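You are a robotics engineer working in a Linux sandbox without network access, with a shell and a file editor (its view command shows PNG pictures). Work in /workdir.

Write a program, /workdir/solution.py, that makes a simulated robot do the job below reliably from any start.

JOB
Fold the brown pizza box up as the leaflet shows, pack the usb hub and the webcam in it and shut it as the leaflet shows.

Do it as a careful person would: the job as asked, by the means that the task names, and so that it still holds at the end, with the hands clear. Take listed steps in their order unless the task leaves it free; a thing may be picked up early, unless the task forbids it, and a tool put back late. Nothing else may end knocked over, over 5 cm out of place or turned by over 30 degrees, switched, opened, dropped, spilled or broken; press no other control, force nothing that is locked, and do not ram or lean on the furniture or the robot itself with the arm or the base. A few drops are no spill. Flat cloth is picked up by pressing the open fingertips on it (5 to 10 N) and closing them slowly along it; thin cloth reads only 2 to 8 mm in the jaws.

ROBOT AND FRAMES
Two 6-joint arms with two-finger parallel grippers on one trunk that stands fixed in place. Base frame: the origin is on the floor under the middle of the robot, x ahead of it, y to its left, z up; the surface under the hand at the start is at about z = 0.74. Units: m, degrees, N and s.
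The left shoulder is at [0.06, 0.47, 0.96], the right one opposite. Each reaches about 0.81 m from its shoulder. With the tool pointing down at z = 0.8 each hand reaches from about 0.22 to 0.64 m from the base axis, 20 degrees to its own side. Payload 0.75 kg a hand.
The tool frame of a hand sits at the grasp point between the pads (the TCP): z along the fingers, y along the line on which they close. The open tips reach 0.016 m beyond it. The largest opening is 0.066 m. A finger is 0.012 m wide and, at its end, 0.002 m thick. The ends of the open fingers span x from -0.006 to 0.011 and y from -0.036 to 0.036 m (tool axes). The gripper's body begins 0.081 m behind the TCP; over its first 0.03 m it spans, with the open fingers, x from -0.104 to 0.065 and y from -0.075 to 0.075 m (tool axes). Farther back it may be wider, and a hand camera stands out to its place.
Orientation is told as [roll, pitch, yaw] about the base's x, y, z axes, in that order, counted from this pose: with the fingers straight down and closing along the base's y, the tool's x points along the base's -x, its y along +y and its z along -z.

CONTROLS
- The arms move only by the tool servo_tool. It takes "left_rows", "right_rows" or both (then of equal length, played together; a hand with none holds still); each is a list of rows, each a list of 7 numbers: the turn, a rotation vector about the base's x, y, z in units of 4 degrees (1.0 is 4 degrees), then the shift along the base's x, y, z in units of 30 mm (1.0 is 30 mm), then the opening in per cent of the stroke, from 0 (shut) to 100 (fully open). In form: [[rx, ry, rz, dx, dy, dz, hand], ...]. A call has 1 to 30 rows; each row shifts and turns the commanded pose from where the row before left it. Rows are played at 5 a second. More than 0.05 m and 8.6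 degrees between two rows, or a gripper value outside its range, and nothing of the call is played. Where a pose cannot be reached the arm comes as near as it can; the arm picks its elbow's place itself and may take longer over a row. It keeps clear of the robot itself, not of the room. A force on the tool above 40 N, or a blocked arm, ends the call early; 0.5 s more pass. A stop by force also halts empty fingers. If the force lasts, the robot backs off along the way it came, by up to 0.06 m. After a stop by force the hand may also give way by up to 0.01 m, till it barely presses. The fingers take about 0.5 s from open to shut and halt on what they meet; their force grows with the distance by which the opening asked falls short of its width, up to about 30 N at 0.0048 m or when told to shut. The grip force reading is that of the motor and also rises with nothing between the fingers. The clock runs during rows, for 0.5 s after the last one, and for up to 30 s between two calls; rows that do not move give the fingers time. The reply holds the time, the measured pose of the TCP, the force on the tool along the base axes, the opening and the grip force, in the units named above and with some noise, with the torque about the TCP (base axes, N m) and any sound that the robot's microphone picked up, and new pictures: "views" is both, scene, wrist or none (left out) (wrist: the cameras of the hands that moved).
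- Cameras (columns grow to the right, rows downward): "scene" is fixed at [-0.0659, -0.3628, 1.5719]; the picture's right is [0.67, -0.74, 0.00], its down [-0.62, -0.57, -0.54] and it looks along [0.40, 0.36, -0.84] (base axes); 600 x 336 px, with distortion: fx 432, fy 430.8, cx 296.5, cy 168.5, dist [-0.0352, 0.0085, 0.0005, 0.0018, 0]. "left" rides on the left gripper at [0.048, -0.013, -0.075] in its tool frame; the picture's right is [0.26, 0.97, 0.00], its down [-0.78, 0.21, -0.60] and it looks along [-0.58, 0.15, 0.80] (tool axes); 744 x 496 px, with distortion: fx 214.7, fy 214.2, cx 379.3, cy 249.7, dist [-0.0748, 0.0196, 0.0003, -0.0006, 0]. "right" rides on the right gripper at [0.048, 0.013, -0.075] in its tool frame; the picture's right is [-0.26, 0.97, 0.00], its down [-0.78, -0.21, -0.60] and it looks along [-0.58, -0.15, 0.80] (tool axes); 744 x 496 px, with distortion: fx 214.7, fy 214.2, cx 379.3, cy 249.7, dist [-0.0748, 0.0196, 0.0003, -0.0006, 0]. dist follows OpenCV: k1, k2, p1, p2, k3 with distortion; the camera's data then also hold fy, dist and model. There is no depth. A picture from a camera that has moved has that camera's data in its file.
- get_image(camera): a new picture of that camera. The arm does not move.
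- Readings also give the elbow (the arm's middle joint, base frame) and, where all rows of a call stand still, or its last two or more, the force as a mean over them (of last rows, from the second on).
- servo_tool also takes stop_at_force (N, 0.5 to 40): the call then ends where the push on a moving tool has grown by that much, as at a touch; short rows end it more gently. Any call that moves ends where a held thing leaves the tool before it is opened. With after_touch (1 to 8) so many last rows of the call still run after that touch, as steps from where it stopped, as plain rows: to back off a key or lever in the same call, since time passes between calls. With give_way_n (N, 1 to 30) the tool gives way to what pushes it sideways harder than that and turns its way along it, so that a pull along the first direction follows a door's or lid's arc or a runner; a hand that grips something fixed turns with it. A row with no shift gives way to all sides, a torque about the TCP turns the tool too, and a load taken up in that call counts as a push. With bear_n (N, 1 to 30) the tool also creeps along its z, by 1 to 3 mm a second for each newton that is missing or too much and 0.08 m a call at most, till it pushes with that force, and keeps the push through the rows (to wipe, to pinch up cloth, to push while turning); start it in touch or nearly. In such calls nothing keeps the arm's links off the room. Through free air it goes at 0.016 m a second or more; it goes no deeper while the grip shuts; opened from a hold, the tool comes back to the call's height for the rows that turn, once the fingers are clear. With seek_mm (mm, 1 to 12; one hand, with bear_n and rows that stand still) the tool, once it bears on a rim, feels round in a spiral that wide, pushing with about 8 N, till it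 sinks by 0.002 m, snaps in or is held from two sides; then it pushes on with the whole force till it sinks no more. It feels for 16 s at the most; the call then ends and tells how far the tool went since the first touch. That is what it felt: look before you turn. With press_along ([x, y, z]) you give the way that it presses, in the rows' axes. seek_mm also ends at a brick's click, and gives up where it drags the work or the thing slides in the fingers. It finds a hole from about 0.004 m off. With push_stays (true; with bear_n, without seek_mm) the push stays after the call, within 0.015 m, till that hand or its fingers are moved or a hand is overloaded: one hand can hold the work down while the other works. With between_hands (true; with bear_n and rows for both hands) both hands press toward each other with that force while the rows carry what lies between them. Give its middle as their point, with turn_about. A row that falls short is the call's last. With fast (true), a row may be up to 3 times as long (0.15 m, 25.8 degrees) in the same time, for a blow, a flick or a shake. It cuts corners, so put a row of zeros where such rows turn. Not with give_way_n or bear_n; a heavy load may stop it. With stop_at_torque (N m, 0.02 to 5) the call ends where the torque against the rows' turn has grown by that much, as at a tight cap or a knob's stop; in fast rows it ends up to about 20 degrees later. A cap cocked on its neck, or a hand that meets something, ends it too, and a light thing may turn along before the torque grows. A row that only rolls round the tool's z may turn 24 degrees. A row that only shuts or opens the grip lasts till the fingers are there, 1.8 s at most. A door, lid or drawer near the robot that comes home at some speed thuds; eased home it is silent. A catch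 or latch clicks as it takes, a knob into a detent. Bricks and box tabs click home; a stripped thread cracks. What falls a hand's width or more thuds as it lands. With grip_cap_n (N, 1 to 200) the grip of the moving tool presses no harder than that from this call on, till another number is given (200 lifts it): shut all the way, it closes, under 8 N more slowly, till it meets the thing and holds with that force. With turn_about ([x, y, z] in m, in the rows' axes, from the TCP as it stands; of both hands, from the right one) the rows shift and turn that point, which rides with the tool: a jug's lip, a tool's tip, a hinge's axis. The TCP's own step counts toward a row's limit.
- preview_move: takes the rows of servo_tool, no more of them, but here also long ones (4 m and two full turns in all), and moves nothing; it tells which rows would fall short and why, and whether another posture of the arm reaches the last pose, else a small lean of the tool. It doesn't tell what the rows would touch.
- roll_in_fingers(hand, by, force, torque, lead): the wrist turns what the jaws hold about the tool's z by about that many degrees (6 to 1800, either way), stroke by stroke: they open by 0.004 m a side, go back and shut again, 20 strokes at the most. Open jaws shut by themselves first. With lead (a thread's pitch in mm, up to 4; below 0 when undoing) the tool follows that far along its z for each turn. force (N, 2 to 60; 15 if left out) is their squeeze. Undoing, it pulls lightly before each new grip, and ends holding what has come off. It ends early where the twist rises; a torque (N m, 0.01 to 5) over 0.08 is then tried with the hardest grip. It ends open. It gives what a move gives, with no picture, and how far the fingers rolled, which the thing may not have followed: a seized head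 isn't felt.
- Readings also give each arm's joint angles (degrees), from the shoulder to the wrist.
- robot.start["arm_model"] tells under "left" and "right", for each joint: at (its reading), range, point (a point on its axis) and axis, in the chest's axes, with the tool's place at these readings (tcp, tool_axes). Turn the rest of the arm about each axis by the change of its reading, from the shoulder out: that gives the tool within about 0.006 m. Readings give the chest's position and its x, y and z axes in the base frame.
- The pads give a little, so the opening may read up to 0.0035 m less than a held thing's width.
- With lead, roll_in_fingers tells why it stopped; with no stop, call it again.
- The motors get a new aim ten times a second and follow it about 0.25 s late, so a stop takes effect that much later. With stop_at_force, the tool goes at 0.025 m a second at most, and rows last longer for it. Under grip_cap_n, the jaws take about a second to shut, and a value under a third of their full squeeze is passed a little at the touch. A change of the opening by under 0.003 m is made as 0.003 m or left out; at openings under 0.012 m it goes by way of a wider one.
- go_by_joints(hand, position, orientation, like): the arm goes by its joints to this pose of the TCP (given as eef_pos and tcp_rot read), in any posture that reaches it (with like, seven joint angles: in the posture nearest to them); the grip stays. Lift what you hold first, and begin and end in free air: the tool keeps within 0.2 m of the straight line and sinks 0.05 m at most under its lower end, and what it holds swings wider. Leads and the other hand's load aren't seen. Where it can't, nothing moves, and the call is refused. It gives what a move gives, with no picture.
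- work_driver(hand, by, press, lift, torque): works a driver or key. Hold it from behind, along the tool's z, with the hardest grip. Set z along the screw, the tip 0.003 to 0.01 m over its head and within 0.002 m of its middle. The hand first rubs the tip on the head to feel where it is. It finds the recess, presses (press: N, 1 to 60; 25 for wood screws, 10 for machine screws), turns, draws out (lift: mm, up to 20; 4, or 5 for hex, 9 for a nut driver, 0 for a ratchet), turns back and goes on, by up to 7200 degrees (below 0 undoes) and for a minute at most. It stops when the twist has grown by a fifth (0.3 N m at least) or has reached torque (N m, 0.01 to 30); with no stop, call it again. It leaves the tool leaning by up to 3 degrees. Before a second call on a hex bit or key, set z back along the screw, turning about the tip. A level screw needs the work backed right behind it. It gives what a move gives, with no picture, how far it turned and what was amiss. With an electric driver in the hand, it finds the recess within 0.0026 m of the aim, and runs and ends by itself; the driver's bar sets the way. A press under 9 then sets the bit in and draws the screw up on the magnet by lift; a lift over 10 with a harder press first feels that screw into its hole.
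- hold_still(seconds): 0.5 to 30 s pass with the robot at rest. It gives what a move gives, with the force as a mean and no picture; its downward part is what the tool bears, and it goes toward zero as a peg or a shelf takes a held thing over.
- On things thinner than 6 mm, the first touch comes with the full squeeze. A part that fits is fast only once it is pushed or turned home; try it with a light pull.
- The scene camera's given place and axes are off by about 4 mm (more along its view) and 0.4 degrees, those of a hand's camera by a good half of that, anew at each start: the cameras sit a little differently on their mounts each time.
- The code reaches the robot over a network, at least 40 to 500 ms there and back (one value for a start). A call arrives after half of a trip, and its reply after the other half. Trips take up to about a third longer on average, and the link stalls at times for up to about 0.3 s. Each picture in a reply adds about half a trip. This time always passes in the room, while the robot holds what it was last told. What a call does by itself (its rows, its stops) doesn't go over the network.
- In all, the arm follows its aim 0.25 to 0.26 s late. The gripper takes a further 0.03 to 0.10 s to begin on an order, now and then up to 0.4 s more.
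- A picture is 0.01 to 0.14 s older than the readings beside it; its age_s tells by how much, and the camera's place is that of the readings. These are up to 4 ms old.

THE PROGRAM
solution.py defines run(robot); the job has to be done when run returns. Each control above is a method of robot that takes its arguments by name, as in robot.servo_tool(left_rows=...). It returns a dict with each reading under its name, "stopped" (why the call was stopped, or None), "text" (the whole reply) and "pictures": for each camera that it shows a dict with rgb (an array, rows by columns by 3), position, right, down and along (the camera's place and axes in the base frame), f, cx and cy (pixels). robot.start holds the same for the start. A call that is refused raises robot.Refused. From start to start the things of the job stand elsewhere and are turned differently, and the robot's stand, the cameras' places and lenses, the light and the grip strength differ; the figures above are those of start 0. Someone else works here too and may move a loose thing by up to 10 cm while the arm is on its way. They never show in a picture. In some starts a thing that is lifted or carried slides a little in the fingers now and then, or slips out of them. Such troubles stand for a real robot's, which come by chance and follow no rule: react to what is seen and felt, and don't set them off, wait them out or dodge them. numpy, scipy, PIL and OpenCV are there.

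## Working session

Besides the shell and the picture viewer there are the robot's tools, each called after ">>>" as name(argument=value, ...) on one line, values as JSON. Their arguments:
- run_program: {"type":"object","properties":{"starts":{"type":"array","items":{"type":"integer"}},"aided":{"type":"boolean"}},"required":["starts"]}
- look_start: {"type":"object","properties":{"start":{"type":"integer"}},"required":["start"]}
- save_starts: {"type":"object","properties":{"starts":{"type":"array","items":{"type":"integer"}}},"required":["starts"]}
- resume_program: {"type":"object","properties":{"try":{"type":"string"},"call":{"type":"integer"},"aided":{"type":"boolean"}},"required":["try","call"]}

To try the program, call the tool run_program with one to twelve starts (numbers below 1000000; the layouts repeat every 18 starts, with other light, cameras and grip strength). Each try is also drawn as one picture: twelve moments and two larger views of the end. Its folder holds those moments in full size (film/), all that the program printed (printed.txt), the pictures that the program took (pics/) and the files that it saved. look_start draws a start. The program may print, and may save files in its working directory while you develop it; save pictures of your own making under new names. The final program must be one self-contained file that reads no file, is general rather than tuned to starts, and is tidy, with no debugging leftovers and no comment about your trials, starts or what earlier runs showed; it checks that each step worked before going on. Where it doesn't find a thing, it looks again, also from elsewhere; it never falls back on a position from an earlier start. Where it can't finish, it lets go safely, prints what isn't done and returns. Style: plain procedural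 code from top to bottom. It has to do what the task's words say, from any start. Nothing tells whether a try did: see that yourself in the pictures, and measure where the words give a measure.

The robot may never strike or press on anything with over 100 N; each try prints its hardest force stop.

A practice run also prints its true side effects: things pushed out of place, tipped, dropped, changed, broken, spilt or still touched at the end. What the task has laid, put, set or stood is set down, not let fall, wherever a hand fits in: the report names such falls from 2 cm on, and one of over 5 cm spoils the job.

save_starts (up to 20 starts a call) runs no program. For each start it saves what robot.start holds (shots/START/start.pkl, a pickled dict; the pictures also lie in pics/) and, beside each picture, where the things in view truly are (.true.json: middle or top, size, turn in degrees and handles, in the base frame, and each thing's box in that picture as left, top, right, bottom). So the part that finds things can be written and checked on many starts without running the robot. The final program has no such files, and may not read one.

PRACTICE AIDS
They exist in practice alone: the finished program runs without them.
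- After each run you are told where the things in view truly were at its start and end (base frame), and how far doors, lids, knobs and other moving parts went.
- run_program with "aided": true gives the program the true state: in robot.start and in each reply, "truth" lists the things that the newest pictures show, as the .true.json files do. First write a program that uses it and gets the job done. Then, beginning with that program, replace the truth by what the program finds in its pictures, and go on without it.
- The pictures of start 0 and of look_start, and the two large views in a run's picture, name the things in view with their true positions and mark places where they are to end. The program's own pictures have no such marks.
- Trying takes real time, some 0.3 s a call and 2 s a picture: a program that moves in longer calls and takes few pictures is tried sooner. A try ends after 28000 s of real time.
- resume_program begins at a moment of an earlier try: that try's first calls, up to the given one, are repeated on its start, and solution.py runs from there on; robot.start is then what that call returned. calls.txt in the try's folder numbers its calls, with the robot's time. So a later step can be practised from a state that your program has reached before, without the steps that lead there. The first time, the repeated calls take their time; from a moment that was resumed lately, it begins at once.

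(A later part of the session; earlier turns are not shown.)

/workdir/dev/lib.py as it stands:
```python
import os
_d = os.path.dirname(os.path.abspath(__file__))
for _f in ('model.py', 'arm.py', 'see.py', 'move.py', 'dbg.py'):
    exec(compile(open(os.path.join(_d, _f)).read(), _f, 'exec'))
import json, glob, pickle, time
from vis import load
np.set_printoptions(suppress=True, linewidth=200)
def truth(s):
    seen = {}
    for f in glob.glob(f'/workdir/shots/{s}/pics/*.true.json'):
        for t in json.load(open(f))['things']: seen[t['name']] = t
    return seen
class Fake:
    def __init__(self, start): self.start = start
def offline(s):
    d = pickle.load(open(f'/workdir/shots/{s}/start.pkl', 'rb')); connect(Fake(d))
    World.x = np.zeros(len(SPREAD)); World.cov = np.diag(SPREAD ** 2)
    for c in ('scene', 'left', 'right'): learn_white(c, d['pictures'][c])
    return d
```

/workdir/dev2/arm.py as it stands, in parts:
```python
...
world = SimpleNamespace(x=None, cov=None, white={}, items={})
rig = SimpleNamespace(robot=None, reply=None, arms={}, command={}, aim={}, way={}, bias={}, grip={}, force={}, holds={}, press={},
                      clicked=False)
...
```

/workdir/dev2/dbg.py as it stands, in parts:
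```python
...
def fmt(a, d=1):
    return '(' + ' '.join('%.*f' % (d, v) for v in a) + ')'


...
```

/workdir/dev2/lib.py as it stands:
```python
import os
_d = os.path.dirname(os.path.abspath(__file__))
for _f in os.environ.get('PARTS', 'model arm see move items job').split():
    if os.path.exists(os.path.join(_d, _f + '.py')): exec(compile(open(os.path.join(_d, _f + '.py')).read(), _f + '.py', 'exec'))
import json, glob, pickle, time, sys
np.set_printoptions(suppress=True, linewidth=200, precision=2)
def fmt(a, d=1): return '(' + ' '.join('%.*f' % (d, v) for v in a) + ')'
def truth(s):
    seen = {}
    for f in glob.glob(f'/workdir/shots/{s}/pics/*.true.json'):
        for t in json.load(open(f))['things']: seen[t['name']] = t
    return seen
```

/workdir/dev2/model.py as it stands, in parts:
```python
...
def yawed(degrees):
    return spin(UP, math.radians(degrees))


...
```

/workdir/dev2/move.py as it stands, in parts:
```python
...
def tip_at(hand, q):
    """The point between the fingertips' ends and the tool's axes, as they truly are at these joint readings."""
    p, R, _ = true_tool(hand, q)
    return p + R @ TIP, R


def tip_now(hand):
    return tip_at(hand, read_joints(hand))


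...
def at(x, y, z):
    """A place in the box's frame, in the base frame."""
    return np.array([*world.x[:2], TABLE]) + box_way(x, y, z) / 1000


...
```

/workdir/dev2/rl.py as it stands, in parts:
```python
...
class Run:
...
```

>>> run_program(starts=[37,51,53,30,34,46], aided=true)

```text
start 37: the program ran to its end; ended at 932 s after 260 calls; force stops 0; side effects: none; picture: runs/073_start37/film.png
truly, at the start (base frame, m): brown pizza box middle [0.391, 0.166, 0.741], turned -5.0 degrees; usb hub middle [0.425, -0.124, 0.748], turned -62.0 degrees; brown pizza box inside top [0.391, 0.168, 0.743], turned -5.0 degrees; webcam middle [0.338, -0.114, 0.749], turned -91.0 degrees; brown pizza box back wall middle [0.4, 0.273, 0.741], turned to -0.0 degrees (shut 90.0, open 0.0); brown pizza box right back ear middle [0.507, 0.263, 0.741], turned to 0.0 degrees (shut 90.0, open 0.0); brown pizza box right side middle [0.497, 0.157, 0.741], turned to -0.0 degrees (shut 90.0, open 0.0); brown pizza box lid middle [0.409, 0.374, 0.741], turned to 0.0 degrees (shut 90.0, open 0.0); brown pizza box left back ear middle [0.293, 0.282, 0.741], turned to 0.0 degrees (shut 90.0, open 0.0); brown pizza box right lid wing middle [0.506, 0.369, 0.741], turned to 0.0 degrees (shut 90.0, open 0.0); brown pizza box left side middle [0.284, 0.175, 0.741], turned to -0.0 degrees (shut 90.0, open 0.0); brown pizza box inner wall middle [0.376, 0.002, 0.741], turned to -0.0 degrees (shut 90.0, open 0.0); brown pizza box wall top middle [0.379, 0.03, 0.741], turned to -0.0 degrees (shut 90.0, open 0.0); brown pizza box front wall middle [0.381, 0.059, 0.741], turned to -0.0 degrees (shut 90.0, open 0.0); brown pizza box right front ear middle [0.488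, 0.049, 0.741], turned to -0.0 degrees (shut 90.0, open 0.0); brown pizza box left lid wing middle [0.313, 0.386, 0.741], turned to 0.0 degrees (shut 90.0, open 0.0)
truly, at the end (base frame, m): brown pizza box inside top [0.351, 0.05, 0.743], turned -1.0 degrees; memory module middle [0.338, -0.298, 0.769], turned -90.0 degrees; wireless card middle [0.275, -0.32, 0.77], turned -90.0 degrees; memory module middle [0.338, -0.342, 0.769], turned -90.0 degrees; hard disk middle [0.455, -0.298, 0.789], turned -90.0 degrees; slotted holder middle [0.387, -0.32, 0.754], turned -90.0 degrees; hard disk middle [0.455, -0.342, 0.789], turned -90.0 degrees; brown pizza box wall top middle [0.351, -0.03, 0.793], turned to 81.2 degrees (shut 90.0, open 0.0); brown pizza box front wall middle [0.351, -0.034, 0.767], turned to 89.5 degrees (shut 90.0, open 0.0); brown pizza box left front ear middle [0.298, -0.03, 0.767], turned to 89.6 degrees (shut 90.0, open 0.0); brown pizza box inner wall middle [0.351, -0.027, 0.768], turned to 97.8 degrees (shut 90.0, open 0.0); brown pizza box lid flap middle [0.351, -0.022, 0.769], turned to 86.6 degrees (shut 90.0, open 0.0); brown pizza box lid middle [0.351, 0.055, 0.791], turned to 93.2 degrees (shut 90.0, open 0.0); brown pizza box left side middle [0.27, 0.049, 0.767], turned to 89.7 degrees (shut 90.0, open 0.0); brown pizza box left lid wing middle [0.275, 0.053, 0.772], turned to 92.0 degrees (shut 90.0, open 0.0); server case middle [0.43, -0.52, 0.757], turned -90.0 degrees
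truly, parts that move: brown pizza box back wall turns from 90 (shut) to 0 (open) degrees: -0 at the start, -0.2 to 90.6 on the way, 87.7 at the end; brown pizza box right back ear turns from 90 (shut) to 0 (open) degrees: 0 at the start, -39 to 161.2 on the way, 91.1 at the end; brown pizza box right side turns from 90 (shut) to 0 (open) degrees: -0 at the start, -0 to 149.3 on the way, 89.7 at the end; brown pizza box lid turns from 90 (shut) to 0 (open) degrees: 0 at the start, -2.2 to 93.2 on the way, 93.2 at the end; brown pizza box left back ear turns from 90 (shut) to 0 (open) degrees: 0 at the start, -24.4 to 167.5 on the way, 91.1 at the end; brown pizza box right lid wing turns from 90 (shut) to 0 (open) degrees: 0 at the start, 0 to 155.1 on the way, 92.3 at the end; brown pizza box left side turns from 90 (shut) to 0 (open) degrees: -0 at the start, -0 to 144.9 on the way, 89.7 at the end; brown pizza box inner wall turns from 90 (shut) to 0 (open) degrees: -0 at the start, -0 to 109.7 on the way, 97.8 at the end
0 survey #0-4 
1 make_room #4-28 
2 raise_sid #28-81 side+ 89/88 side- 87/86 pries 3
3 tuck_fron #81-96 fear+ 88/88 fear- 85/88
 ? #121 L43 front/roll_front r share 0.00/64
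 ? #122 L45 front/roll_front rs share 0.90/175 searched
4 fold_fron #96-123 front 89/90 inner 98/99 pries 1
5 tuck_back #123-136 bear+ 91/92 bear- 92/92
6 raise_lid #136-167 back 36/6 lid 0/-0 pries 1
 ! #179 usb hub right (501 -141 161) TRUE (465 -143 748 162 0)
7 pack #167-197 
8 fold_wing #197-239 back 30/31 lid 32/31 wing+ 94/92 wing- 92/92 flap 62/64
9 shut_lid #239-259 back 86/88 lid 94/93 flap 91/87
The box is folded, packed and shut.
cpu 132 of 177

start 51: the program ran to its end; ended at 889 s after 257 calls; force stops 1, the hardest at 40 N; side effects: none; picture: runs/073_start51/film.png
truly, at the start (base frame, m): brown pizza box middle [0.298, 0.111, 0.741], turned -8.0 degrees; usb hub middle [0.57, -0.162, 0.748], turned 179.0 degrees; brown pizza box inside top [0.299, 0.113, 0.743], turned -8.0 degrees; webcam middle [0.474, -0.075, 0.749], turned -55.0 degrees; brown pizza box inner wall middle [0.274, -0.052, 0.741], turned to -0.0 degrees (shut 90.0, open 0.0); brown pizza box wall top middle [0.278, -0.024, 0.741], turned to -0.0 degrees (shut 90.0, open 0.0); brown pizza box front wall middle [0.282, 0.005, 0.741], turned to -0.0 degrees (shut 90.0, open 0.0); brown pizza box right front ear middle [0.388, -0.011, 0.741], turned to -0.0 degrees (shut 90.0, open 0.0); brown pizza box left side middle [0.192, 0.127, 0.741], turned to -0.0 degrees (shut 90.0, open 0.0); brown pizza box left front ear middle [0.177, 0.02, 0.741], turned to -0.0 degrees (shut 90.0, open 0.0); brown pizza box back wall middle [0.314, 0.217, 0.741], turned to -0.0 degrees (shut 90.0, open 0.0); brown pizza box left back ear middle [0.208, 0.232, 0.741], turned to 0.0 degrees (shut 90.0, open 0.0); brown pizza box right side middle [0.404, 0.095, 0.741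], turned to -0.0 degrees (shut 90.0, open 0.0); memory module middle [0.338, -0.298, 0.769], turned -90.0 degrees; brown pizza box right back ear middle [0.42, 0.201, 0.741], turned to 0.0 degrees (shut 90.0, open 0.0); wireless card middle [0.275, -0.32, 0.77], turned -90.0 degrees
truly, at the end (base frame, m): brown pizza box inside top [0.358, 0.064, 0.743], turned -1.0 degrees; memory module middle [0.338, -0.298, 0.769], turned -90.0 degrees; wireless card middle [0.275, -0.32, 0.77], turned -90.0 degrees; memory module middle [0.338, -0.342, 0.769], turned -90.0 degrees; hard disk middle [0.455, -0.298, 0.789], turned -90.0 degrees; slotted holder middle [0.388, -0.32, 0.754], turned -90.0 degrees; hard disk middle [0.455, -0.342, 0.789], turned -90.0 degrees; brown pizza box wall top middle [0.357, -0.016, 0.793], turned to 84.2 degrees (shut 90.0, open 0.0); brown pizza box left front ear middle [0.305, -0.015, 0.767], turned to 89.6 degrees (shut 90.0, open 0.0); brown pizza box front wall middle [0.357, -0.019, 0.767], turned to 89.5 degrees (shut 90.0, open 0.0); heat sink middle [0.267, -0.44, 0.753], turned -90.0 degrees; brown pizza box inner wall middle [0.357, -0.013, 0.768], turned to 95.9 degrees (shut 90.0, open 0.0); brown pizza box lid flap middle [0.357, -0.008, 0.765], turned to 85.1 degrees (shut 90.0, open 0.0); cooling fan middle [0.265, -0.512, 0.746], turned -90.0 degrees; brown pizza box lid middle [0.358, 0.069, 0.789], turned to 93.8 degrees (shut 90.0, open 0.0); brown pizza box left side middle [0.276, 0.063, 0.767], turned to 89.6 degrees (shut 90.0, open 0.0)
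truly, parts that move: brown pizza box inner wall turns from 90 (shut) to 0 (open) degrees: -0 at the start, -0.1 to 107.3 on the way, 95.9 at the end; brown pizza box wall top turns from 90 (shut) to 0 (open) degrees: -0 at the start, -0 to 97.3 on the way, 84.2 at the end; brown pizza box front wall turns from 90 (shut) to 0 (open) degrees: -0 at the start, -0.2 to 90.7 on the way, 89.5 at the end; brown pizza box right front ear turns from 90 (shut) to 0 (open) degrees: -0 at the start, -28.7 to 160.6 on the way, 89.6 at the end; brown pizza box left side turns from 90 (shut) to 0 (open) degrees: -0 at the start, -0 to 148.6 on the way, 89.6 at the end; brown pizza box left front ear turns from 90 (shut) to 0 (open) degrees: -0 at the start, -36.3 to 159.2 on the way, 89.6 at the end; brown pizza box back wall turns from 90 (shut) to 0 (open) degrees: -0 at the start, -0.1 to 90.6 on the way, 88.7 at the end; brown pizza box left back ear turns from 90 (shut) to 0 (open) degrees: 0 at the start, -36.2 to 165.5 on the way, 89.5 at the end
0 survey #0-4 
1 make_room #4-17 
2 raise_sid #17-73 side+ 89/87 side- 88/89 pries 3
3 tuck_fron #73-88 fear+ 88/88 fear- 86/87
 ? #109 L41 front/roll_front r share 0.04/71
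 ? #110 L43 front/roll_front sr share 0.88/208 searched
4 fold_fron #88-111 front 89/90 inner 98/98 pries 1
5 tuck_back #111-124 bear+ 94/94 bear- 92/94
!! #139 TROUBLE a move was cut short: stopped in row 3 (left hand): the force on the tool passed its limit at 40 N ( @ persist/raise_lid/start_fold/pry/go/play
6 raise_lid #124-175 back 35/6 lid 2/-0 pries 1
7 pack #175-194 
8 fold_wing #194-236 back 37/36 lid 23/30 wing+ 94/92 wing- 92/91 flap 63/62
9 shut_lid #236-256 back 87/89 lid 94/94 flap 91/85
The box is folded, packed and shut.
cpu 149 of 182

start 53: the program ran to its end; ended at 1005 s after 327 calls; force stops 2, the hardest at 40 N; side effects: none; picture: runs/073_start53/film.png
truly, at the start (base frame, m): brown pizza box middle [0.442, 0.238, 0.741], turned 12.0 degrees; usb hub middle [0.47, -0.063, 0.748], turned -67.0 degrees; brown pizza box inside top [0.442, 0.24, 0.743], turned 12.0 degrees; webcam middle [0.289, -0.14, 0.749], turned 91.0 degrees; brown pizza box back wall middle [0.419, 0.343, 0.741], turned to -0.0 degrees (shut 90.0, open 0.0); brown pizza box right back ear middle [0.524, 0.365, 0.741], turned to 0.0 degrees (shut 90.0, open 0.0); brown pizza box left back ear middle [0.315, 0.32, 0.741], turned to 0.0 degrees (shut 90.0, open 0.0); brown pizza box right side middle [0.547, 0.261, 0.741], turned to -0.0 degrees (shut 90.0, open 0.0); brown pizza box lid middle [0.397, 0.443, 0.741], turned to 0.0 degrees (shut 90.0, open 0.0); brown pizza box left side middle [0.337, 0.215, 0.741], turned to -0.0 degrees (shut 90.0, open 0.0); brown pizza box right lid wing middle [0.491, 0.466, 0.741], turned to 0.0 degrees (shut 90.0, open 0.0); brown pizza box left lid wing middle [0.302, 0.425, 0.741], turned to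 0.0 degrees (shut 90.0, open 0.0); brown pizza box front wall middle [0.465, 0.133, 0.741], turned to -0.0 degrees (shut 90.0, open 0.0); brown pizza box right front ear middle [0.57, 0.156, 0.741], turned to -0.0 degrees (shut 90.0, open 0.0); brown pizza box wall top middle [0.471, 0.105, 0.741], turned to -0.0 degrees (shut 90.0, open 0.0); brown pizza box left front ear middle [0.36, 0.11, 0.741], turned to -0.0 degrees (shut 90.0, open 0.0)
truly, at the end (base frame, m): brown pizza box middle [0.357, 0.077, 0.742], turned -3.0 degrees; usb hub middle [0.526, -0.137, 0.748], turned -180.0 degrees; brown pizza box inside top [0.357, 0.079, 0.743], turned -3.0 degrees; webcam middle [0.289, -0.138, 0.749], turned 0.0 degrees; brown pizza box inner wall middle [0.351, -0.064, 0.782], turned to 18.7 degrees (shut 90.0, open 0.0); brown pizza box wall top middle [0.351, -0.056, 0.755], turned to 45.3 degrees (shut 90.0, open 0.0); brown pizza box left back ear middle [0.273, 0.187, 0.767], turned to -13.8 degrees (shut 90.0, open 0.0); brown pizza box back wall middle [0.362, 0.184, 0.742], turned to -0.0 degrees (shut 90.0, open 0.0); brown pizza box left front ear middle [0.3, -0.001, 0.768], turned to 85.6 degrees (shut 90.0, open 0.0); brown pizza box right front ear middle [0.409, -0.012, 0.769], turned to 73.8 degrees (shut 90.0, open 0.0); brown pizza box front wall middle [0.353, -0.029, 0.747], turned to 11.9 degrees (shut 90.0, open 0.0); brown pizza box right back ear middle [0.451, 0.179, 0.767], turned to -9.9 degrees (shut 90.0, open 0.0); brown pizza box left side middle [0.275, 0.081, 0.767], turned to 87.6 degrees (shut 90.0, open 0.0); brown pizza box lid middle [0.367, 0.286, 0.741], turned to 0.0 degrees (shut 90.0, open 0.0); brown pizza box right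 side middle [0.441, 0.073, 0.767], turned to 85.4 degrees (shut 90.0, open 0.0); brown pizza box left lid wing middle [0.27, 0.294, 0.742], turned to 0.3 degrees (shut 90.0, open 0.0)
truly, parts that move: brown pizza box back wall turns from 90 (shut) to 0 (open) degrees: -0 at the start, -0 to 0.5 on the way, -0 at the end; brown pizza box right back ear turns from 90 (shut) to 0 (open) degrees: 0 at the start, -27.9 to 0.2 on the way, -9.9 at the end; brown pizza box left back ear turns from 90 (shut) to 0 (open) degrees: 0 at the start, -27.9 to 0.2 on the way, -13.8 at the end; brown pizza box right side turns from 90 (shut) to 0 (open) degrees: -0 at the start, -0 to 146.7 on the way, 85.4 at the end; brown pizza box lid turns from 90 (shut) to 0 (open) degrees: 0 at the start, -0.5 to 0 on the way, 0 at the end; brown pizza box left side turns from 90 (shut) to 0 (open) degrees: -0 at the start, -0 to 146.5 on the way, 87.6 at the end; brown pizza box right lid wing turns from 90 (shut) to 0 (open) degrees: 0 at the start, 0 to 0.1 on the way, 0 at the end; brown pizza box left lid wing turns from 90 (shut) to 0 (open) degrees: 0 at the start, 0 to 0.3 on the way, 0.3 at the end
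0 survey #0-4 
1 make_room #4-29 
 ! #70 L28 slide box (385 97 1) TRUE (358 103 741 4 0)
 ? #72 L29 tart_fold/aim_at l share 0.15/107
 ? #73 L31 tart_fold/aim_at sl share 0.93/239 searched
!! #76 TROUBLE a move was cut short: out of reach @ persist/raise_sides/stand_up/start_fold/pry/go/play
2 raise_sid #29-107 side+ 86/86 side- 87/87 pries 3
3 tuck_fron #107-121 fear+ 85/89 fear- 86/86
 ? #140 L54 ront/raise_front r share 0.25/161
 ? #141 L56 ront/raise_front sr share 0.88/259 searched
!! #145 TROUBLE the right hand cannot reach [0.362 0.08  0.763] @ persist/fold_front/roll_front/go/line
 ! #154 L57  front 88 T50; top 3 T56~; inner 11 T20
 ? #156 L59 t_ears/hold_down l share 0.39/54
 ? #157 L61 t_ears/hold_down sl share 0.55/289 searched
 ! #175 L64 roll_front fear+ 85 T70~
 ? #200 L69 front/start_fold r share 0.13/47
 ? #201 L71 front/start_fold sr share 0.68/214 searched
 ? #223 L74 front/start_fold r share 0.00/43
 ? #224 L76 front/start_fold sr share 0.69/213 searched
!! #242 TROUBLE a move was cut short: stopped in row 3 (right hand): the force on the tool passed its limit at 40 N  @ persist/fold_front/start_fold/pry/go/play
 ? #287 L87 front/start_fold r share 0.12/48
 ? #288 L89 front/start_fold sr share 0.68/216 searched
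!! #321 TROUBLE a move was cut short: stopped in row 2 (left hand): the force on the tool passed its limit at 40 N ( @ persist/fold_front/start_fold/pry/go/play
Stopped, because a move was cut short: stopped in row 2 (left hand): the force on the tool passed its limit at 40 N (the readings are from after the stop); the commanded pose is now the measured one. Not done: fold the front wall; tuck the back ears in; raise the lid; pack the usb hub and the webcam; fold the wings and the flap; shut the lid.
cpu 100 of 134

start 30: the program ran to its end; ended at 768 s after 213 calls; force stops 0; side effects: none; picture: runs/073_start30/film.png
truly, at the start (base frame, m): brown pizza box middle [0.358, 0.087, 0.741], turned -5.0 degrees; usb hub middle [0.35, -0.286, 0.748], turned -26.0 degrees; brown pizza box inside top [0.358, 0.088, 0.743], turned -5.0 degrees; webcam middle [0.286, -0.18, 0.749], turned -42.0 degrees; brown pizza box left side middle [0.251, 0.096, 0.741], turned to -0.0 degrees (shut 90.0, open 0.0); brown pizza box front wall middle [0.349, -0.02, 0.741], turned to -0.0 degrees (shut 90.0, open 0.0); brown pizza box back wall middle [0.368, 0.194, 0.741], turned to -0.0 degrees (shut 90.0, open 0.0); brown pizza box right side middle [0.465, 0.077, 0.741], turned to -0.0 degrees (shut 90.0, open 0.0); brown pizza box wall top middle [0.346, -0.049, 0.741], turned to -0.0 degrees (shut 90.0, open 0.0); hard disk middle [0.405, -0.398, 0.789], turned -90.0 degrees; brown pizza box left front ear middle [0.242, -0.011, 0.741], turned to -0.0 degrees (shut 90.0, open 0.0); brown pizza box left back ear middle [0.261, 0.202, 0.741], turned to 0.0 degrees (shut 90.0, open 0.0); brown pizza box right front ear middle [0.455, -0.03, 0.741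], turned to -0.0 degrees (shut 90.0, open 0.0); brown pizza box right back ear middle [0.474, 0.184, 0.741], turned to 0.0 degrees (shut 90.0, open 0.0); brown pizza box inner wall middle [0.344, -0.077, 0.741], turned to -0.0 degrees (shut 90.0, open 0.0); hard disk middle [0.405, -0.442, 0.789], turned -90.0 degrees
truly, at the end (base frame, m): brown pizza box inside top [0.357, 0.056, 0.743], turned -1.0 degrees; hard disk middle [0.405, -0.398, 0.789], turned -90.0 degrees; memory module middle [0.288, -0.398, 0.769], turned -90.0 degrees; hard disk middle [0.405, -0.442, 0.789], turned -90.0 degrees; wireless card middle [0.225, -0.42, 0.77], turned -90.0 degrees; memory module middle [0.288, -0.442, 0.769], turned -90.0 degrees; slotted holder middle [0.337, -0.42, 0.754], turned -90.0 degrees; brown pizza box wall top middle [0.356, -0.025, 0.793], turned to 89.4 degrees (shut 90.0, open 0.0); brown pizza box front wall middle [0.356, -0.028, 0.767], turned to 89.4 degrees (shut 90.0, open 0.0); brown pizza box left front ear middle [0.304, -0.024, 0.767], turned to 89.6 degrees (shut 90.0, open 0.0); brown pizza box inner wall middle [0.356, -0.021, 0.767], turned to 89.8 degrees (shut 90.0, open 0.0); brown pizza box lid flap middle [0.356, -0.016, 0.767], turned to 85.9 degrees (shut 90.0, open 0.0); brown pizza box lid middle [0.357, 0.061, 0.79], turned to 93.9 degrees (shut 90.0, open 0.0); brown pizza box left side middle [0.276, 0.055, 0.767], turned to 89.7 degrees (shut 90.0, open 0.0); brown pizza box left lid wing middle [0.281, 0.059, 0.771], turned to 91.4 degrees (shut 90.0, open 0.0); brown pizza box right side middle [0.439, 0.053, 0.767], turned to 89.7 degrees (shut 90.0, open 0.0)
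truly, parts that move: brown pizza box left side turns from 90 (shut) to 0 (open) degrees: -0 at the start, -0 to 146.8 on the way, 89.7 at the end; brown pizza box front wall turns from 90 (shut) to 0 (open) degrees: -0 at the start, -0.3 to 90.5 on the way, 89.4 at the end; brown pizza box back wall turns from 90 (shut) to 0 (open) degrees: -0 at the start, -0.2 to 90.6 on the way, 87.7 at the end; brown pizza box right side turns from 90 (shut) to 0 (open) degrees: -0 at the start, -0 to 147 on the way, 89.7 at the end; brown pizza box wall top turns from 90 (shut) to 0 (open) degrees: -0 at the start, -0 to 97.3 on the way, 89.4 at the end; brown pizza box left front ear turns from 90 (shut) to 0 (open) degrees: -0 at the start, -27.9 to 161.6 on the way, 89.6 at the end; brown pizza box left back ear turns from 90 (shut) to 0 (open) degrees: 0 at the start, -27.9 to 165.6 on the way, 90.7 at the end; brown pizza box right front ear turns from 90 (shut) to 0 (open) degrees: -0 at the start, -28.8 to 160.8 on the way, 89.6 at the end
0 survey #0-4 
1 make_room #4-6 
2 raise_sid #6-48 side+ 88/87 side- 87/88 pries 2
3 tuck_fron #48-61 fear+ 85/88 fear- 86/87
4 fold_fron #61-84 front 89/90 inner 98/99 pries 1
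5 tuck_back #84-100 bear+ 91/92 bear- 92/94
6 raise_lid #100-131 back 37/6 lid 4/4 pries 1
7 pack #131-150 
8 fold_wing #150-192 back 29/30 lid 32/32 wing+ 94/93 wing- 93/92 flap 61/64
9 shut_lid #192-212 back 86/88 lid 93/94 flap 91/86
The box is folded, packed and shut.
cpu 124 of 155

start 34: the program ran to its end; ended at 898 s after 281 calls; force stops 1, the hardest at 42 N; side effects: none; picture: runs/073_start34/film.png
truly, at the start (base frame, m): brown pizza box middle [0.366, 0.171, 0.741], turned -14.0 degrees; usb hub middle [0.323, -0.109, 0.748], turned 130.0 degrees; brown pizza box inside top [0.367, 0.173, 0.743], turned -14.0 degrees; webcam middle [0.442, -0.08, 0.749], turned -71.0 degrees; brown pizza box inner wall middle [0.327, 0.011, 0.741], turned to 0.0 degrees (shut 90.0, open 0.0); brown pizza box wall top middle [0.334, 0.039, 0.741], turned to -0.0 degrees (shut 90.0, open 0.0); memory module middle [0.338, -0.248, 0.769], turned -90.0 degrees; hard disk middle [0.455, -0.248, 0.789], turned -90.0 degrees; brown pizza box front wall middle [0.341, 0.067, 0.741], turned to -0.0 degrees (shut 90.0, open 0.0); brown pizza box right front ear middle [0.445, 0.042, 0.741], turned to -0.0 degrees (shut 90.0, open 0.0); wireless card middle [0.275, -0.27, 0.77], turned -90.0 degrees; memory module middle [0.338, -0.292, 0.769], turned -90.0 degrees; slotted holder middle [0.388, -0.27, 0.754], turned -90.0 degrees; hard disk middle [0.455, -0.292, 0.789], turned -90.0 degrees; brown pizza box left front ear middle [0.237, 0.092, 0.741], turned to -0.0 degrees (shut 90.0, open 0.0); brown pizza box back wall middle [0.392, 0.276, 0.741], turned to -0.0 degrees (shut 90.0, open 0.0)
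truly, at the end (base frame, m): brown pizza box inside top [0.361, 0.062, 0.743], turned -1.0 degrees; memory module middle [0.338, -0.248, 0.769], turned -90.0 degrees; wireless card middle [0.275, -0.27, 0.77], turned -90.0 degrees; memory module middle [0.338, -0.292, 0.769], turned -90.0 degrees; hard disk middle [0.455, -0.248, 0.789], turned -90.0 degrees; hard disk middle [0.455, -0.292, 0.789], turned -90.0 degrees; slotted holder middle [0.388, -0.27, 0.754], turned -90.0 degrees; heat sink middle [0.267, -0.39, 0.753], turned -90.0 degrees; brown pizza box wall top middle [0.359, -0.018, 0.793], turned to 85.0 degrees (shut 90.0, open 0.0); brown pizza box left front ear middle [0.307, -0.017, 0.767], turned to 89.6 degrees (shut 90.0, open 0.0); brown pizza box front wall middle [0.359, -0.021, 0.767], turned to 89.5 degrees (shut 90.0, open 0.0); brown pizza box inner wall middle [0.36, -0.014, 0.768], turned to 94.2 degrees (shut 90.0, open 0.0); brown pizza box lid flap middle [0.36, -0.01, 0.765], turned to 85.1 degrees (shut 90.0, open 0.0); cooling fan middle [0.265, -0.462, 0.746], turned -90.0 degrees; server case middle [0.43, -0.47, 0.757], turned -90.0 degrees; brown pizza box lid middle [0.361, 0.067, 0.789], turned to 94.6 degrees (shut 90.0, open 0.0)
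truly, parts that move: brown pizza box inner wall turns from 90 (shut) to 0 (open) degrees: 0 at the start, -0.1 to 110.5 on the way, 94.2 at the end; brown pizza box wall top turns from 90 (shut) to 0 (open) degrees: -0 at the start, -0.2 to 97.3 on the way, 85 at the end; brown pizza box front wall turns from 90 (shut) to 0 (open) degrees: -0 at the start, -0.2 to 90.5 on the way, 89.5 at the end; brown pizza box right front ear turns from 90 (shut) to 0 (open) degrees: -0 at the start, -28.2 to 158.9 on the way, 89.6 at the end; brown pizza box left front ear turns from 90 (shut) to 0 (open) degrees: -0 at the start, -29.5 to 163.7 on the way, 89.6 at the end; brown pizza box back wall turns from 90 (shut) to 0 (open) degrees: -0 at the start, -0.1 to 90.5 on the way, 87.8 at the end; brown pizza box left back ear turns from 90 (shut) to 0 (open) degrees: 0 at the start, -29.4 to 166 on the way, 90 at the end; brown pizza box lid turns from 90 (shut) to 0 (open) degrees: 0 at the start, -0.4 to 94.6 on the way, 94.6 at the end
0 survey #0-4 
1 make_room #4-40 
2 raise_sid #40-91 side+ 86/87 side- 88/88 pries 2
3 tuck_fron #91-105 fear+ 85/85 fear- 87/87
4 fold_fron #105-130 front 89/90 inner 98/99 pries 1
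5 tuck_back #130-142 bear+ 90/91 bear- 92/93
!! #165 TROUBLE a move was cut short: stopped in row 3 (left hand): the force on the tool passed its limit at 42 N ( @ persist/raise_lid/start_fold/pry/go/play
6 raise_lid #142-199 back 36/6 lid 2/2 pries 2
7 pack #199-218 
8 fold_wing #218-260 back 38/38 lid 27/27 wing+ 93/92 wing- 93/92 flap 56/61
9 shut_lid #260-280 back 85/88 lid 91/95 flap 90/85
The box is folded, packed and shut.
cpu 125 of 174

start 46: the program ran to its end; ended at 803 s after 227 calls; force stops 0; side effects: none; picture: runs/073_start46/film.png
truly, at the start (base frame, m): brown pizza box middle [0.277, 0.1, 0.741], turned 5.0 degrees; usb hub middle [0.457, -0.242, 0.748], turned -176.0 degrees; brown pizza box inside top [0.277, 0.102, 0.743], turned 5.0 degrees; webcam middle [0.341, -0.176, 0.749], turned 90.0 degrees; hard disk middle [0.405, -0.348, 0.789], turned -90.0 degrees; memory module middle [0.288, -0.348, 0.769], turned -90.0 degrees; hard disk middle [0.405, -0.392, 0.789], turned -90.0 degrees; brown pizza box inner wall middle [0.291, -0.064, 0.741], turned to -0.0 degrees (shut 90.0, open 0.0); slotted holder middle [0.337, -0.37, 0.754], turned -90.0 degrees; brown pizza box wall top middle [0.288, -0.036, 0.741], turned to -0.0 degrees (shut 90.0, open 0.0); brown pizza box right side middle [0.384, 0.109, 0.741], turned to -0.0 degrees (shut 90.0, open 0.0); memory module middle [0.288, -0.392, 0.769], turned -90.0 degrees; brown pizza box right front ear middle [0.393, 0.002, 0.741], turned to -0.0 degrees (shut 90.0, open 0.0); brown pizza box back wall middle [0.268, 0.207, 0.741], turned to -0.0 degrees (shut 90.0, open 0.0); brown pizza box right back ear middle [0.375, 0.215, 0.741], turned to 0.0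 degrees (shut 90.0, open 0.0); brown pizza box front wall middle [0.286, -0.007, 0.741], turned to -0.0 degrees (shut 90.0, open 0.0)
truly, at the end (base frame, m): brown pizza box inside top [0.357, 0.05, 0.743], turned -1.0 degrees; hard disk middle [0.405, -0.348, 0.789], turned -90.0 degrees; memory module middle [0.288, -0.348, 0.769], turned -90.0 degrees; hard disk middle [0.405, -0.392, 0.789], turned -90.0 degrees; memory module middle [0.288, -0.392, 0.769], turned -90.0 degrees; slotted holder middle [0.337, -0.37, 0.754], turned -90.0 degrees; wireless card middle [0.225, -0.37, 0.77], turned -90.0 degrees; brown pizza box wall top middle [0.356, -0.03, 0.793], turned to 81.5 degrees (shut 90.0, open 0.0); brown pizza box front wall middle [0.355, -0.034, 0.767], turned to 89.5 degrees (shut 90.0, open 0.0); brown pizza box left front ear middle [0.303, -0.029, 0.767], turned to 89.6 degrees (shut 90.0, open 0.0); brown pizza box inner wall middle [0.356, -0.027, 0.768], turned to 97.6 degrees (shut 90.0, open 0.0); brown pizza box lid flap middle [0.356, -0.022, 0.769], turned to 86.6 degrees (shut 90.0, open 0.0); heat sink middle [0.217, -0.49, 0.753], turned -90.0 degrees; brown pizza box lid middle [0.357, 0.055, 0.791], turned to 93.2 degrees (shut 90.0, open 0.0); brown pizza box left side middle [0.275, 0.05, 0.767], turned to 89.7 degrees (shut 90.0, open 0.0); brown pizza box left lid wing middle [0.281, 0.054, 0.772], turned to 91.4 degrees (shut 90.0, open 0.0)
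truly, parts that move: brown pizza box inner wall turns from 90 (shut) to 0 (open) degrees: -0 at the start, -0 to 110.3 on the way, 97.6 at the end; brown pizza box wall top turns from 90 (shut) to 0 (open) degrees: -0 at the start, -0 to 97.3 on the way, 81.5 at the end; brown pizza box right side turns from 90 (shut) to 0 (open) degrees: -0 at the start, -0 to 147.5 on the way, 89.7 at the end; brown pizza box right front ear turns from 90 (shut) to 0 (open) degrees: -0 at the start, -31.2 to 158.9 on the way, 89.6 at the end; brown pizza box back wall turns from 90 (shut) to 0 (open) degrees: -0 at the start, -0.4 to 90.6 on the way, 87.7 at the end; brown pizza box right back ear turns from 90 (shut) to 0 (open) degrees: 0 at the start, -31.1 to 164.8 on the way, 90.7 at the end; brown pizza box front wall turns from 90 (shut) to 0 (open) degrees: -0 at the start, -0.2 to 90.5 on the way, 89.5 at the end; brown pizza box left front ear turns from 90 (shut) to 0 (open) degrees: -0 at the start, -50.8 to 160.8 on the way, 89.6 at the end
0 survey #0-4 
1 make_room #4-17 
2 raise_sid #17-63 side+ 89/88 side- 89/91 pries 2
3 tuck_fron #63-77 fear+ 85/86 fear- 87/86
4 fold_fron #77-99 front 88/90 inner 98/99 pries 1
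5 tuck_back #99-112 bear+ 92/93 bear- 89/91
6 raise_lid #112-142 back 37/6 lid -0/-0 pries 1
 ! #146 usb hub right (444 -237 4) TRUE (411 -216 748 -175 0)
7 pack #142-164 
8 fold_wing #164-206 back 31/30 lid 26/30 wing+ 93/92 wing- 93/92 flap 63/64
9 shut_lid #206-226 back 85/88 lid 90/93 flap 88/87
The box is folded, packed and shut.
cpu 126 of 161
```

```bash
cd /workdir/dev2; python3 rl.py 073_start53 64 77 | cut -c1-190; echo; python3 rl.py 073_start53 126 158 | cut -c1-190; echo; python3 rl.py 073_start51 135 139 | cut -c1-190;  python3 rl.py 073_start34 161 165 | cut -c1-190
```

```text
#64 and_up/overbend_side 195 l tip(11 51 26) off(-4 1 -3) rot(0.8 0.6 -0.3) F(5 2 6)/(-5 -0 -15) w66.0 
#65 p/overbend_side/wait 206 
#66 and_up/overbend_side 210 l tip(73 52 84) off(-0 2 -1) rot(0.5 0.7 0.0) F(-0 1 -5)/(0 0 0) w66.0 
   L24 l 0.62/181 box(333 95 4)(332 100 4 0) side+ 89/87 fear+ -0/-13 bear+ 0/-13
   L25 l 0.66/146 box(333 95 4)(332 100 4 0) fear+ -9/-13 bear+ -13/-13
#67 raise_sides/withdraw 214 r tip(-14 -103 48) off(1 0 -1) rot(-0.2 0.2 0.3) F(6 7 -5)/(0 0 0) w54.2 
#68 des/hold_down/aim_at 216 r tip(15 -107 59) off(-0 2 2) rot(0.8 0.1 -0.5) F(-5 -4 4)/(0 0 0) w54.2 
   L26 r 0.75/181 box(335 96 4)(332 100 4 0) 
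#69 aise_sides/hold_down 219 r tip(15 -63 6) off(-0 -0 1) rot(0.2 -0.3 -0.2) F(2 -1 18)/(0 0 -12) w54.2 
   L27 r 0.78/147 box(335 96 4)(334 103 4 0) 
#70 raise_sides/slide 223 r tip(58 -68 5) off(-7 1 0) rot(0.4 1.3 0.0) F(-16 -6 25)/(5 -1 -15) w52.7 
   L28 r 0.48/150 box(385 97 1)(358 103 4 0) 
#71 raise_sides/slide 225 r tip(5 -65 5) off(-8 -0 0) rot(0.1 0.9 -0.1) F(5 0 25)/(-3 -0 -21) w54.2 
#72 up/start_fold/aim_at 227 l tip(-107 44 77) off(3 -6 6) rot(-0.4 -0.1 0.1) F(5 -8 -3)/(0 0 0) w66.0 
   L29 l 0.15/107 box(386 98 2)(358 103 4 0) 
   L30 sl 0.93/239 box(361 99 3)(358 103 4 0) 
   L31 sl 0.93/239 box(358 100 3)(358 103 4 0) 
#74 up/start_fold/aim_at 230 l tip(-110 52 71) off(-0 2 -0) rot(-0.1 -0.2 -0.2) F(4 -7 -3)/(0 0 0) w66.0 
   L32 l 0.96/98 box(361 99 3)(358 103 4 0) 
#75 nd_up/start_fold/pry 232 l tip(-109 50 14) off(-3 0 1) rot(0.1 0.2 0.6) F(-1 -0 4)/(0 0 0) w66.0 
#76 nd_up/start_fold/pry 234 l tip(-106 50 7) off(-0 0 5) rot(0.0 -0.1 -0.8) F(-5 7 12)/(0 0 -12) w66.0 
#77 back_off/back_off 235 l tip(-106 45 7) off(0 -5 0) rot(-1.6 -0.2 -1.5) F(-2 -1 14)/(0 0 0) w66.0 

#126 front/start_fold/pry 416 r tip(-15 -161 1) off(-1 -1 -1) rot(-0.2 0.6 -0.1) F(-5 -9 20)/(0 0 -11) w57.0 
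#127 front/start_fold/pry 418 r tip(-15 -159 1) off(-1 1 -1) rot(-0.4 0.7 0.0) F(-5 -7 19)/(0 0 -11) w54.0 
#128 front/start_fold/pry 420 r tip(-19 -161 12) off(-5 -3 -3) rot(3.1 -2.8 -3.3) F(5 10 2)/(0 0 -11) w44.0 stopped in row 7 (right hand): the held thing left the tool;
#129 front/start_fold/pry 422 r tip(3 -160 47) off(17 -3 32) rot(-2.6 -7.7 -5.6) F(-7 -13 2)/(0 0 -11) w44.5 
#130 front/start_fold/pry 426 r tip(12 -159 92) off(26 4 37) rot(-1.7 -4.6 -4.9) F(0 1 -4)/(0 0 0) w66.0 
   L52 r 0.94/48 box(364 89 -2)(361 92 -1 0) 
#131 front/start_fold/pry 428 r tip(12 -154 51) off(26 9 38) rot(-1.1 -3.9 -4.1) F(-0 1 2)/(0 0 0) w66.0 
#132 front/start_fold/pry 430 r tip(-16 -166 2) off(-1 -3 1) rot(0.1 -0.1 0.1) F(-2 -2 20)/(0 0 -12) w65.8 
#133 front/start_fold/pry 432 r tip(-15 -170 1) off(-1 -12 -1) rot(-1.0 0.7 -0.0) F(-8 -15 26)/(0 0 -12) w56.0 
#134 front/start_fold/pry 434 r tip(-15 -165 1) off(-1 -7 -0) rot(-0.6 0.4 -0.2) F(-4 -7 22)/(0 0 -12) w45.2 
#135 front/start_fold/pry 437 r tip(-14 -160 14) off(-0 -6 1) rot(-1.0 0.7 -0.2) F(-7 -13 23)/(0 0 -12) w45.2 
#136 front/start_fold/pry 441 r tip(-14 -167 52) off(0 -3 -3) rot(-0.2 0.4 -0.0) F(1 1 -4)/(0 0 0) w66.0 
   L53 r 0.98/50 box(364 91 -1)(362 94 -1 0) 
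#137 t/raise_front/settle 444 r tip(-7 -203 43) off(-3 -2 -1) rot(-0.1 0.1 0.0) F(5 5 -5)/(0 0 0) w46.0 
#138 t/raise_front/settle 446 r tip(-4 -181 18) off(0 -0 2) rot(0.2 0.3 -0.3) F(-4 -5 3)/(0 0 0) w46.0 
#139 ld_front/raise_front 452 r tip(1 -52 105) off(5 -3 -6) rot(-0.7 -0.1 -0.5) F(-5 -9 1)/(0 0 0) w46.0 
#140 ld_front/raise_front 456 r tip(-3 -166 110) off(1 0 -3) rot(-0.1 -0.1 -0.2) F(6 5 -4)/(0 0 0) w46.0 
   L54 r 0.25/161 box(365 91 -1)(361 147 1 0) front 56/28 top 2/1 inner 6/12
   L55 sr 0.49/365 box(366 91 -0)(361 147 1 0) front 55/28 top 27/1 inner 10/12
   L56 sr 0.88/259 box(366 146 -0)(361 147 1 0) front 28/28 top 3/1 inner 7/12
#142 old_front/roll_front 478 r tip(-5 -209 86) off(-1 1 1) rot(0.1 0.2 0.1) F(1 1 4)/(0 0 0) w0.0 
#143 old_front/roll_front 482 r tip(1 -128 86) off(5 -66 46) rot(10.7 -0.3 -0.4) F(-6 -7 2)/(0 0 -4) w0.0 
#144 old_front/roll_front 487 r tip(1 -66 35) off(5 -5 -6) rot(-0.6 -0.5 -0.5) F(-5 -8 6)/(0 0 -4) w55.5 
#145 old_front/roll_front 489 r tip(-0 -66 25) off(4 -2 -2) rot(0.1 -0.4 -0.4) F(-7 -10 3)/(0 0 -3) w43.2 
#146 back_off/back_off 491 l tip(-11 5 9) off(-2 1 1) rot(-0.5 -1.2 -0.4) F(5 -4 -6)/(0 0 0) w66.0 
#147 back_off/back_off 492 l tip(-10 32 41) off(2 -1 3) rot(-0.4 -0.3 0.3) F(5 -4 -6)/(0 0 0) w66.0 
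#148 back_off/back_off 495 l tip(-10 33 161) off(-1 2 0) rot(-0.2 0.1 0.0) F(0 -0 -5)/(0 0 0) w66.0 
#149 back_off/back_off 497 r tip(-0 -67 23) off(0 -1 -1) rot(-0.7 -0.4 0.4) F(-9 -12 3)/(0 0 0) w57.3 
#150 back_off/back_off 499 r tip(-2 -77 48) off(-1 -4 -14) rot(-1.3 0.6 -0.0) F(9 17 -3)/(0 0 0) w57.0 
#151  502 r tip(-4 -286 246) off(1 0 6) rot(0.6 -0.9 -0.0) F(7 7 -0)/(0 0 0) w66.0 
#152  507 l tip(15 111 292) off(1 -3 2) rot(0.9 -0.4 -0.2) F(2 -1 -5)/(0 0 0) w66.0 
   L57 lrs 0.76/595 box(364 142 1)(360 142 2 0) front 88/50 top 3/56 inner 11/20
#155 ars/hold_down/aim_at 530 l tip(-16 106 58) off(-1 4 1) rot(0.6 0.0 1.5) F(2 0 3)/(0 0 0) w54.0 
   L58 l 0.57/104 box(365 141 1)(360 142 2 0) inner 11/20
#156 front_ears/hold_down 533 l tip(-15 58 6) off(-0 3 2) rot(-0.3 -0.3 -0.2) F(-8 7 29)/(0 0 -12) w53.7 
   L59 l 0.39/54 box(367 140 0)(361 140 2 0) front 88/49 inner 11/20
   L60 sl 0.56/236 box(366 140 1)(361 140 2 0) front 88/49 inner 11/20
   L61 sl 0.55/289 box(366 111 1)(361 140 2 0) front 88/49 inner 11/20
#158 uck_front_ears/slide 539 l tip(-7 6 6) off(1 -0 2) rot(-0.3 -0.2 -0.1) F(-4 9 15)/(1 -5 -7) w54.0 
   L62 l 0.51/62 box(374 82 -1)(367 87 -1 0) front 88/46 inner 11/20

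#135 e_lid/start_fold/pry 433 l tip(-2 306 2) off(-2 -0 0) rot(0.2 0.1 -0.0) F(-4 1 31)/(0 0 -12) w57.8 
#136 e_lid/start_fold/pry 435 l tip(-1 307 2) off(-1 4 0) rot(0.2 0.0 0.4) F(-6 6 30)/(0 0 -11) w53.8 
#137 e_lid/start_fold/pry 441 l tip(-1 307 2) off(-1 4 0) rot(0.2 0.1 0.5) F(-7 6 30)/(0 0 -11) w53.3 
#138 e_lid/start_fold/pry 442 l tip(-1 307 2) off(-1 3 0) rot(0.2 0.1 0.5) F(-5 13 30)/(0 -7 -11) w53.3 
#139 e_lid/start_fold/pry 443 l tip(-1 305 2) off(-1 2 0) rot(0.1 0.2 0.3) F(2 0 5)/(0 -14 -11) w49.2 stopped in row 3 (left hand): the force on the tool passed i
#161 e_lid/start_fold/pry 489 l tip(-1 306 2) off(-1 -1 1) rot(0.0 -0.3 0.1) F(-1 2 28)/(0 0 -12) w57.3 
#162 e_lid/start_fold/pry 491 l tip(-0 309 2) off(-0 5 1) rot(0.4 0.1 0.8) F(-6 6 25)/(0 0 -11) w51.2 
#163 e_lid/start_fold/pry 497 l tip(0 313 1) off(0 10 0) rot(0.4 0.4 1.8) F(-5 9 30)/(0 0 -11) w42.5 
#164 e_lid/start_fold/pry 498 l tip(0 313 2) off(0 9 0) rot(0.5 0.4 1.8) F(-7 20 29)/(-0 -7 -11) w42.5 
#165 e_lid/start_fold/pry 499 l tip(0 312 2) off(0 9 1) rot(0.4 0.4 1.8) F(1 0 4)/(-0 -14 -11) w40.3 stopped in row 3 (left hand): the force on the tool passed i
```

```bash
cd /workdir/dev2; python3 rl.py 073_start53 107 113 | cut -c1-170; cat > /tmp/a.py <<'EOF'
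import sys; sys.path.insert(0,'/workdir/dev2')
from rl import *
R=Run('073_start53')
for e in R.log:
    if e['kind']=='move' and e['call'] in (128,129):
        print(e['call'],[l[:230] for l in e['reply']['text'].split('\n') if not l.startswith(('left_','chest','clock','right_elbow','right_moment'))])
for name in sys.argv[1:]:
    R=Run(name); o=name[4:]
    for e in R.log:
        if e['kind']=='move' and (e['where'].endswith('front_ears/hold_down') or e['where'].endswith('front_ears/slide') or e['where'].endswith('/raise_front')) and e['call']<160:
            rig.reply=e['reply']; world.x=e['x']; t=yawed(world.x[2]).T@(tip_now('left')[0]-at(0,0,0))*1000
            o+=' %s%s'%(e['where'].split('/')[-1][0],fmt(e['reply']['left_contact_force'][1:],0))+('%.0f'%e['hands']['left']['force'][2] if 'left' in e['hands'] else '')
        if e['kind']=='look' and e['where'].endswith('/raise_front'): o+=' dy%.0f f%.0f'%((e['truth']['box'][1]-y0)*1000,e['truth']['front']); break
        if e['kind']=='look' and 'box' in e['truth']: y0=e['truth']['box'][1]
    print(o)
EOF
python3 /tmp/a.py 073_start53 073_start37 073_start51 073_start30 073_start34 073_start46 072_start19 072_start22 072_start26 072_start28 072_start33 072_start35 071_start11 071_start13 071_start2
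```

```text
#107 raise_sides/withdraw 342 r tip(19 -109 45) off(-1 -3 -4) rot(0.1 0.7 0.0) F(7 6 -6)/(0 0 0) w54.0 
#108 ars/hold_down/aim_at 346 l tip(-80 65 62) off(-65 -37 5) rot(25.4 56.2 66.8) F(1 -1 3)/(0 0 0) w54.0 
#109 ars/hold_down/aim_at 351 l tip(-14 101 56) off(1 -1 -0) rot(0.8 0.9 -0.1) F(3 -1 1)/(0 0 0) w54.0 
   L42 l 0.81/146 box(388 96 -0)(382 98 1 0) 
#110 front_ears/hold_down 354 l tip(-12 57 7) off(3 2 2) rot(0.1 -0.3 -0.0) F(-2 5 22)/(0 0 -12) w53.7 
   L43 l 0.83/91 box(389 96 -0)(383 97 1 0) 
#111 uck_front_ears/slide 357 l tip(-32 51 7) off(1 2 2) rot(0.4 -0.5 -0.5) F(11 -0 13)/(-5 -2 -15) w53.7 
   L44 l 0.77/81 box(369 84 -2)(362 90 -1 0) 
#112 uck_front_ears/slide 359 l tip(-15 63 7) off(-1 -0 2) rot(0.4 -0.3 -0.6) F(3 -5 15)/(0 0 -18) w53.7 
#113 ears/tuck_ear/aim_at 361 r tip(73 -148 66) off(-4 -4 -1) rot(0.0 0.8 -0.4) F(1 1 -6)/(0 0 0) w66.0 
   L45 r 0.78/145 box(368 85 -2)(361 91 -1 0) 
   L46 r 0.78/144 box(367 85 -2)(361 91 -1 0) fear+ -12/-13
128 ['right_eef_pos: [0.3351, -0.0638, 0.7667]', 'right_tcp_rot: [-21.3, 0.6, -9.0]', 'right_contact_force: [5.2, 9.6, 2.5]', 'right_gripper_width: 0.044', 'right_gripper_force: 0.1', 'right_joint angles: [58.9, 56.9, 0.0, 57.0, -7.3, 86.3, 69.5]', "right joints allow a turn about the tool's z of: [100.0, -240.0]", 'stopped in row 7 (right hand): the held thing left the tool; the commanded pose is now the measured one']
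129 ['right_eef_pos: [0.3573, -0.0629, 0.7996]', 'right_tcp_rot: [-26.6, -4.3, -10.5]', 'right_contact_force: [-7.9, -12.3, 2.2]', 'right_mean force: [-6.21, -10.22, 1.96]', 'right_gripper_width: 0.0445', 'right_gripper_force: 0.1', 'right_joint angles: [58.9, 60.8, 0.0, 44.0, -12.8, 98.9, 71.1]', "right joints allow a turn about the tool's z of: [100.0, -240.0]"]
start53 h(5 22)-12 s(-0 13)-15 s(-5 15)-18 s(-4 15)-18 r(0 -0) r(0 0) dy53 f28
start37 h(5 25)-12 s(-1 11)-13 s(-8 10)-16 s(6 20)-10 s(-8 11)-16 r(-4 16) r(-2 16) dy0 f43
start51 h(8 27)-12 s(-0 8)-10 s(-8 8)-11 s(-5 7)-14 s(-6 7)-14 r(-3 10) r(-2 10) dy1 f44
start30 h(2 18)-12 s(-0 14)-18 s(-8 12)-21 s(6 24)-15 s(-7 13)-21 r(-2 17) r(-2 17) dy0 f42
start34 h(5 23)-12 s(-0 14)-13 s(-3 16)-17 s(-5 12)-17 r(-2 16) r(-2 15) dy0 f43
start46 h(4 25)-12 s(-1 10)-12 s(-6 10)-16 s(2 22)-10 s(-6 10)-16 r(-3 13) r(-3 13) dy1 f43
start19 h(7 24)-12 s(0 10)-14 s(-7 10)-17 s(6 21)-11 s(-7 10)-17 r(-2 13) r(-3 14) dy1 f42
start22 h(6 24)-12 s(1 10)-12 s(-7 10)-12 s(-5 9)-16 s(10 23)-10 s(-6 9)-16 r(-2 15) r(-1 15) dy0 f43
start26 h(4 24)-12 s(1 12)-12 s(-6 10)-12 s(-6 10)-16 s(10 21)-10 s(-6 15)-16 r(-2 18) r(-2 17) dy0 f42
start28 h(8 29)-12 s(0 7)-7 s(-6 8)-9 s(2 7)-7 s(-4 8)-13 h(8 26)-12 s(4 27)-15 s(7 24)-11 s(6 28)-15 s(7 26)-11 r(5 22) r(4 23) dy0 f44
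start33 h(6 24)-12 s(1 9)-11 s(-8 12)-13 s(-4 12)-17 s(-6 12)-17 r(-2 14) r(-2 15) dy0 f43
start35 h(5 24)-12 s(1 11)-11 s(-8 10)-13 s(-7 10)-16 s(11 23)-10 s(-5 12)-16 r(-1 15) r(-2 16) dy0 f44
start11 h(6 26)-12 s(0 10)-12 s(-6 9)-15 s(-7 10)-15 r(-4 13) r(-2 12) dy1 f43
start13 h(6 25)-12 s(1 14)-12 s(-7 12)-15 s(-9 11)-15 r(-4 14) r(-4 14) dy1 f42
start2 h(2 22)-12 s(0 13)-15 s(-6 13)-18 s(2 21)-12 s(-6 11)-18 r(-3 15) r(-1 14) dy1 f43
```

```bash
cd /workdir/dev2; cat > /tmp/a.py <<'EOF'
import sys; sys.path.insert(0,'/workdir/dev2')
from rl import *
for d in sorted(glob.glob('/workdir/runs/07*')+glob.glob('/workdir/runs/069*')):
    name=d.split('/')[-1]
    try: R=Run(name)
    except: continue
    L=[e for e in R.log if e['kind']=='move']
    for i,e in enumerate(L):
        if 'left the tool' in (e['reply']['stopped'] or ''):
            h=list(e['hands'])[0]; o='right' if h=='left' else 'left'; s=''
            for m in L[i:i+3]:
                rig.reply=m['reply']; world.x=m['x']
                if h in m['hands']: s+=fmt((tip_now(h)[0]-tip_at(h,m['hands'][h]['aim'])[0])*1000,0)
            print(name[1:],e['call'],e['where'][-14:],e['reply']['stopped'][15:17],s,'other',L[i-1]['reply'][o+'_contact_force'][2],e['reply'][o+'_contact_force'][2],L[i+1]['reply'][o+'_contact_force'][2], 'dz %.1f'%((L[i+1]['reply'][o+'_eef_pos'][2]-L[i-1]['reply'][o+'_eef_pos'][2])*1000))
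EOF
python3 /tmp/a.py | tail -32; sed -n 126,133p /workdir/runs/073_start53/calls.txt | cut -c1-420
```

```text
69_start2 210 ront/seat_tabs 5  (25 -27 -6)(23 -27 -6)(21 -11 9) other 27.4 4.2 0.3 dz 0.8
69_start2 222 ont/roll_front 5  (-0 -2 -2)(-0 -2 -1)(-1 9 11) other 1.2 -0.1 0.1 dz -0.1
72_start19 108 ront/seat_tabs 5  (-1 1 9)(23 -17 9)(23 -17 9) other 14.5 2.8 -0.4 dz 0.3
73_start37 174 pack/bring 6  (137 -182 -11)(-1 2 -1)(2 2 -1) other -0.5 1.0 0.3 dz 0.1
73_start53 128 start_fold/pry 7  (-5 -3 -3)(17 -3 32)(26 4 37) other 14.1 3.7 3.3 dz 0.1
126 415.6 s servo_tool
127 417.5 s servo_tool
128 420.2 s servo_tool
129 421.7 s servo_tool
130 425.5 s servo_tool
131 427.5 s servo_tool
132 430.3 s servo_tool
133 431.9 s servo_tool
```

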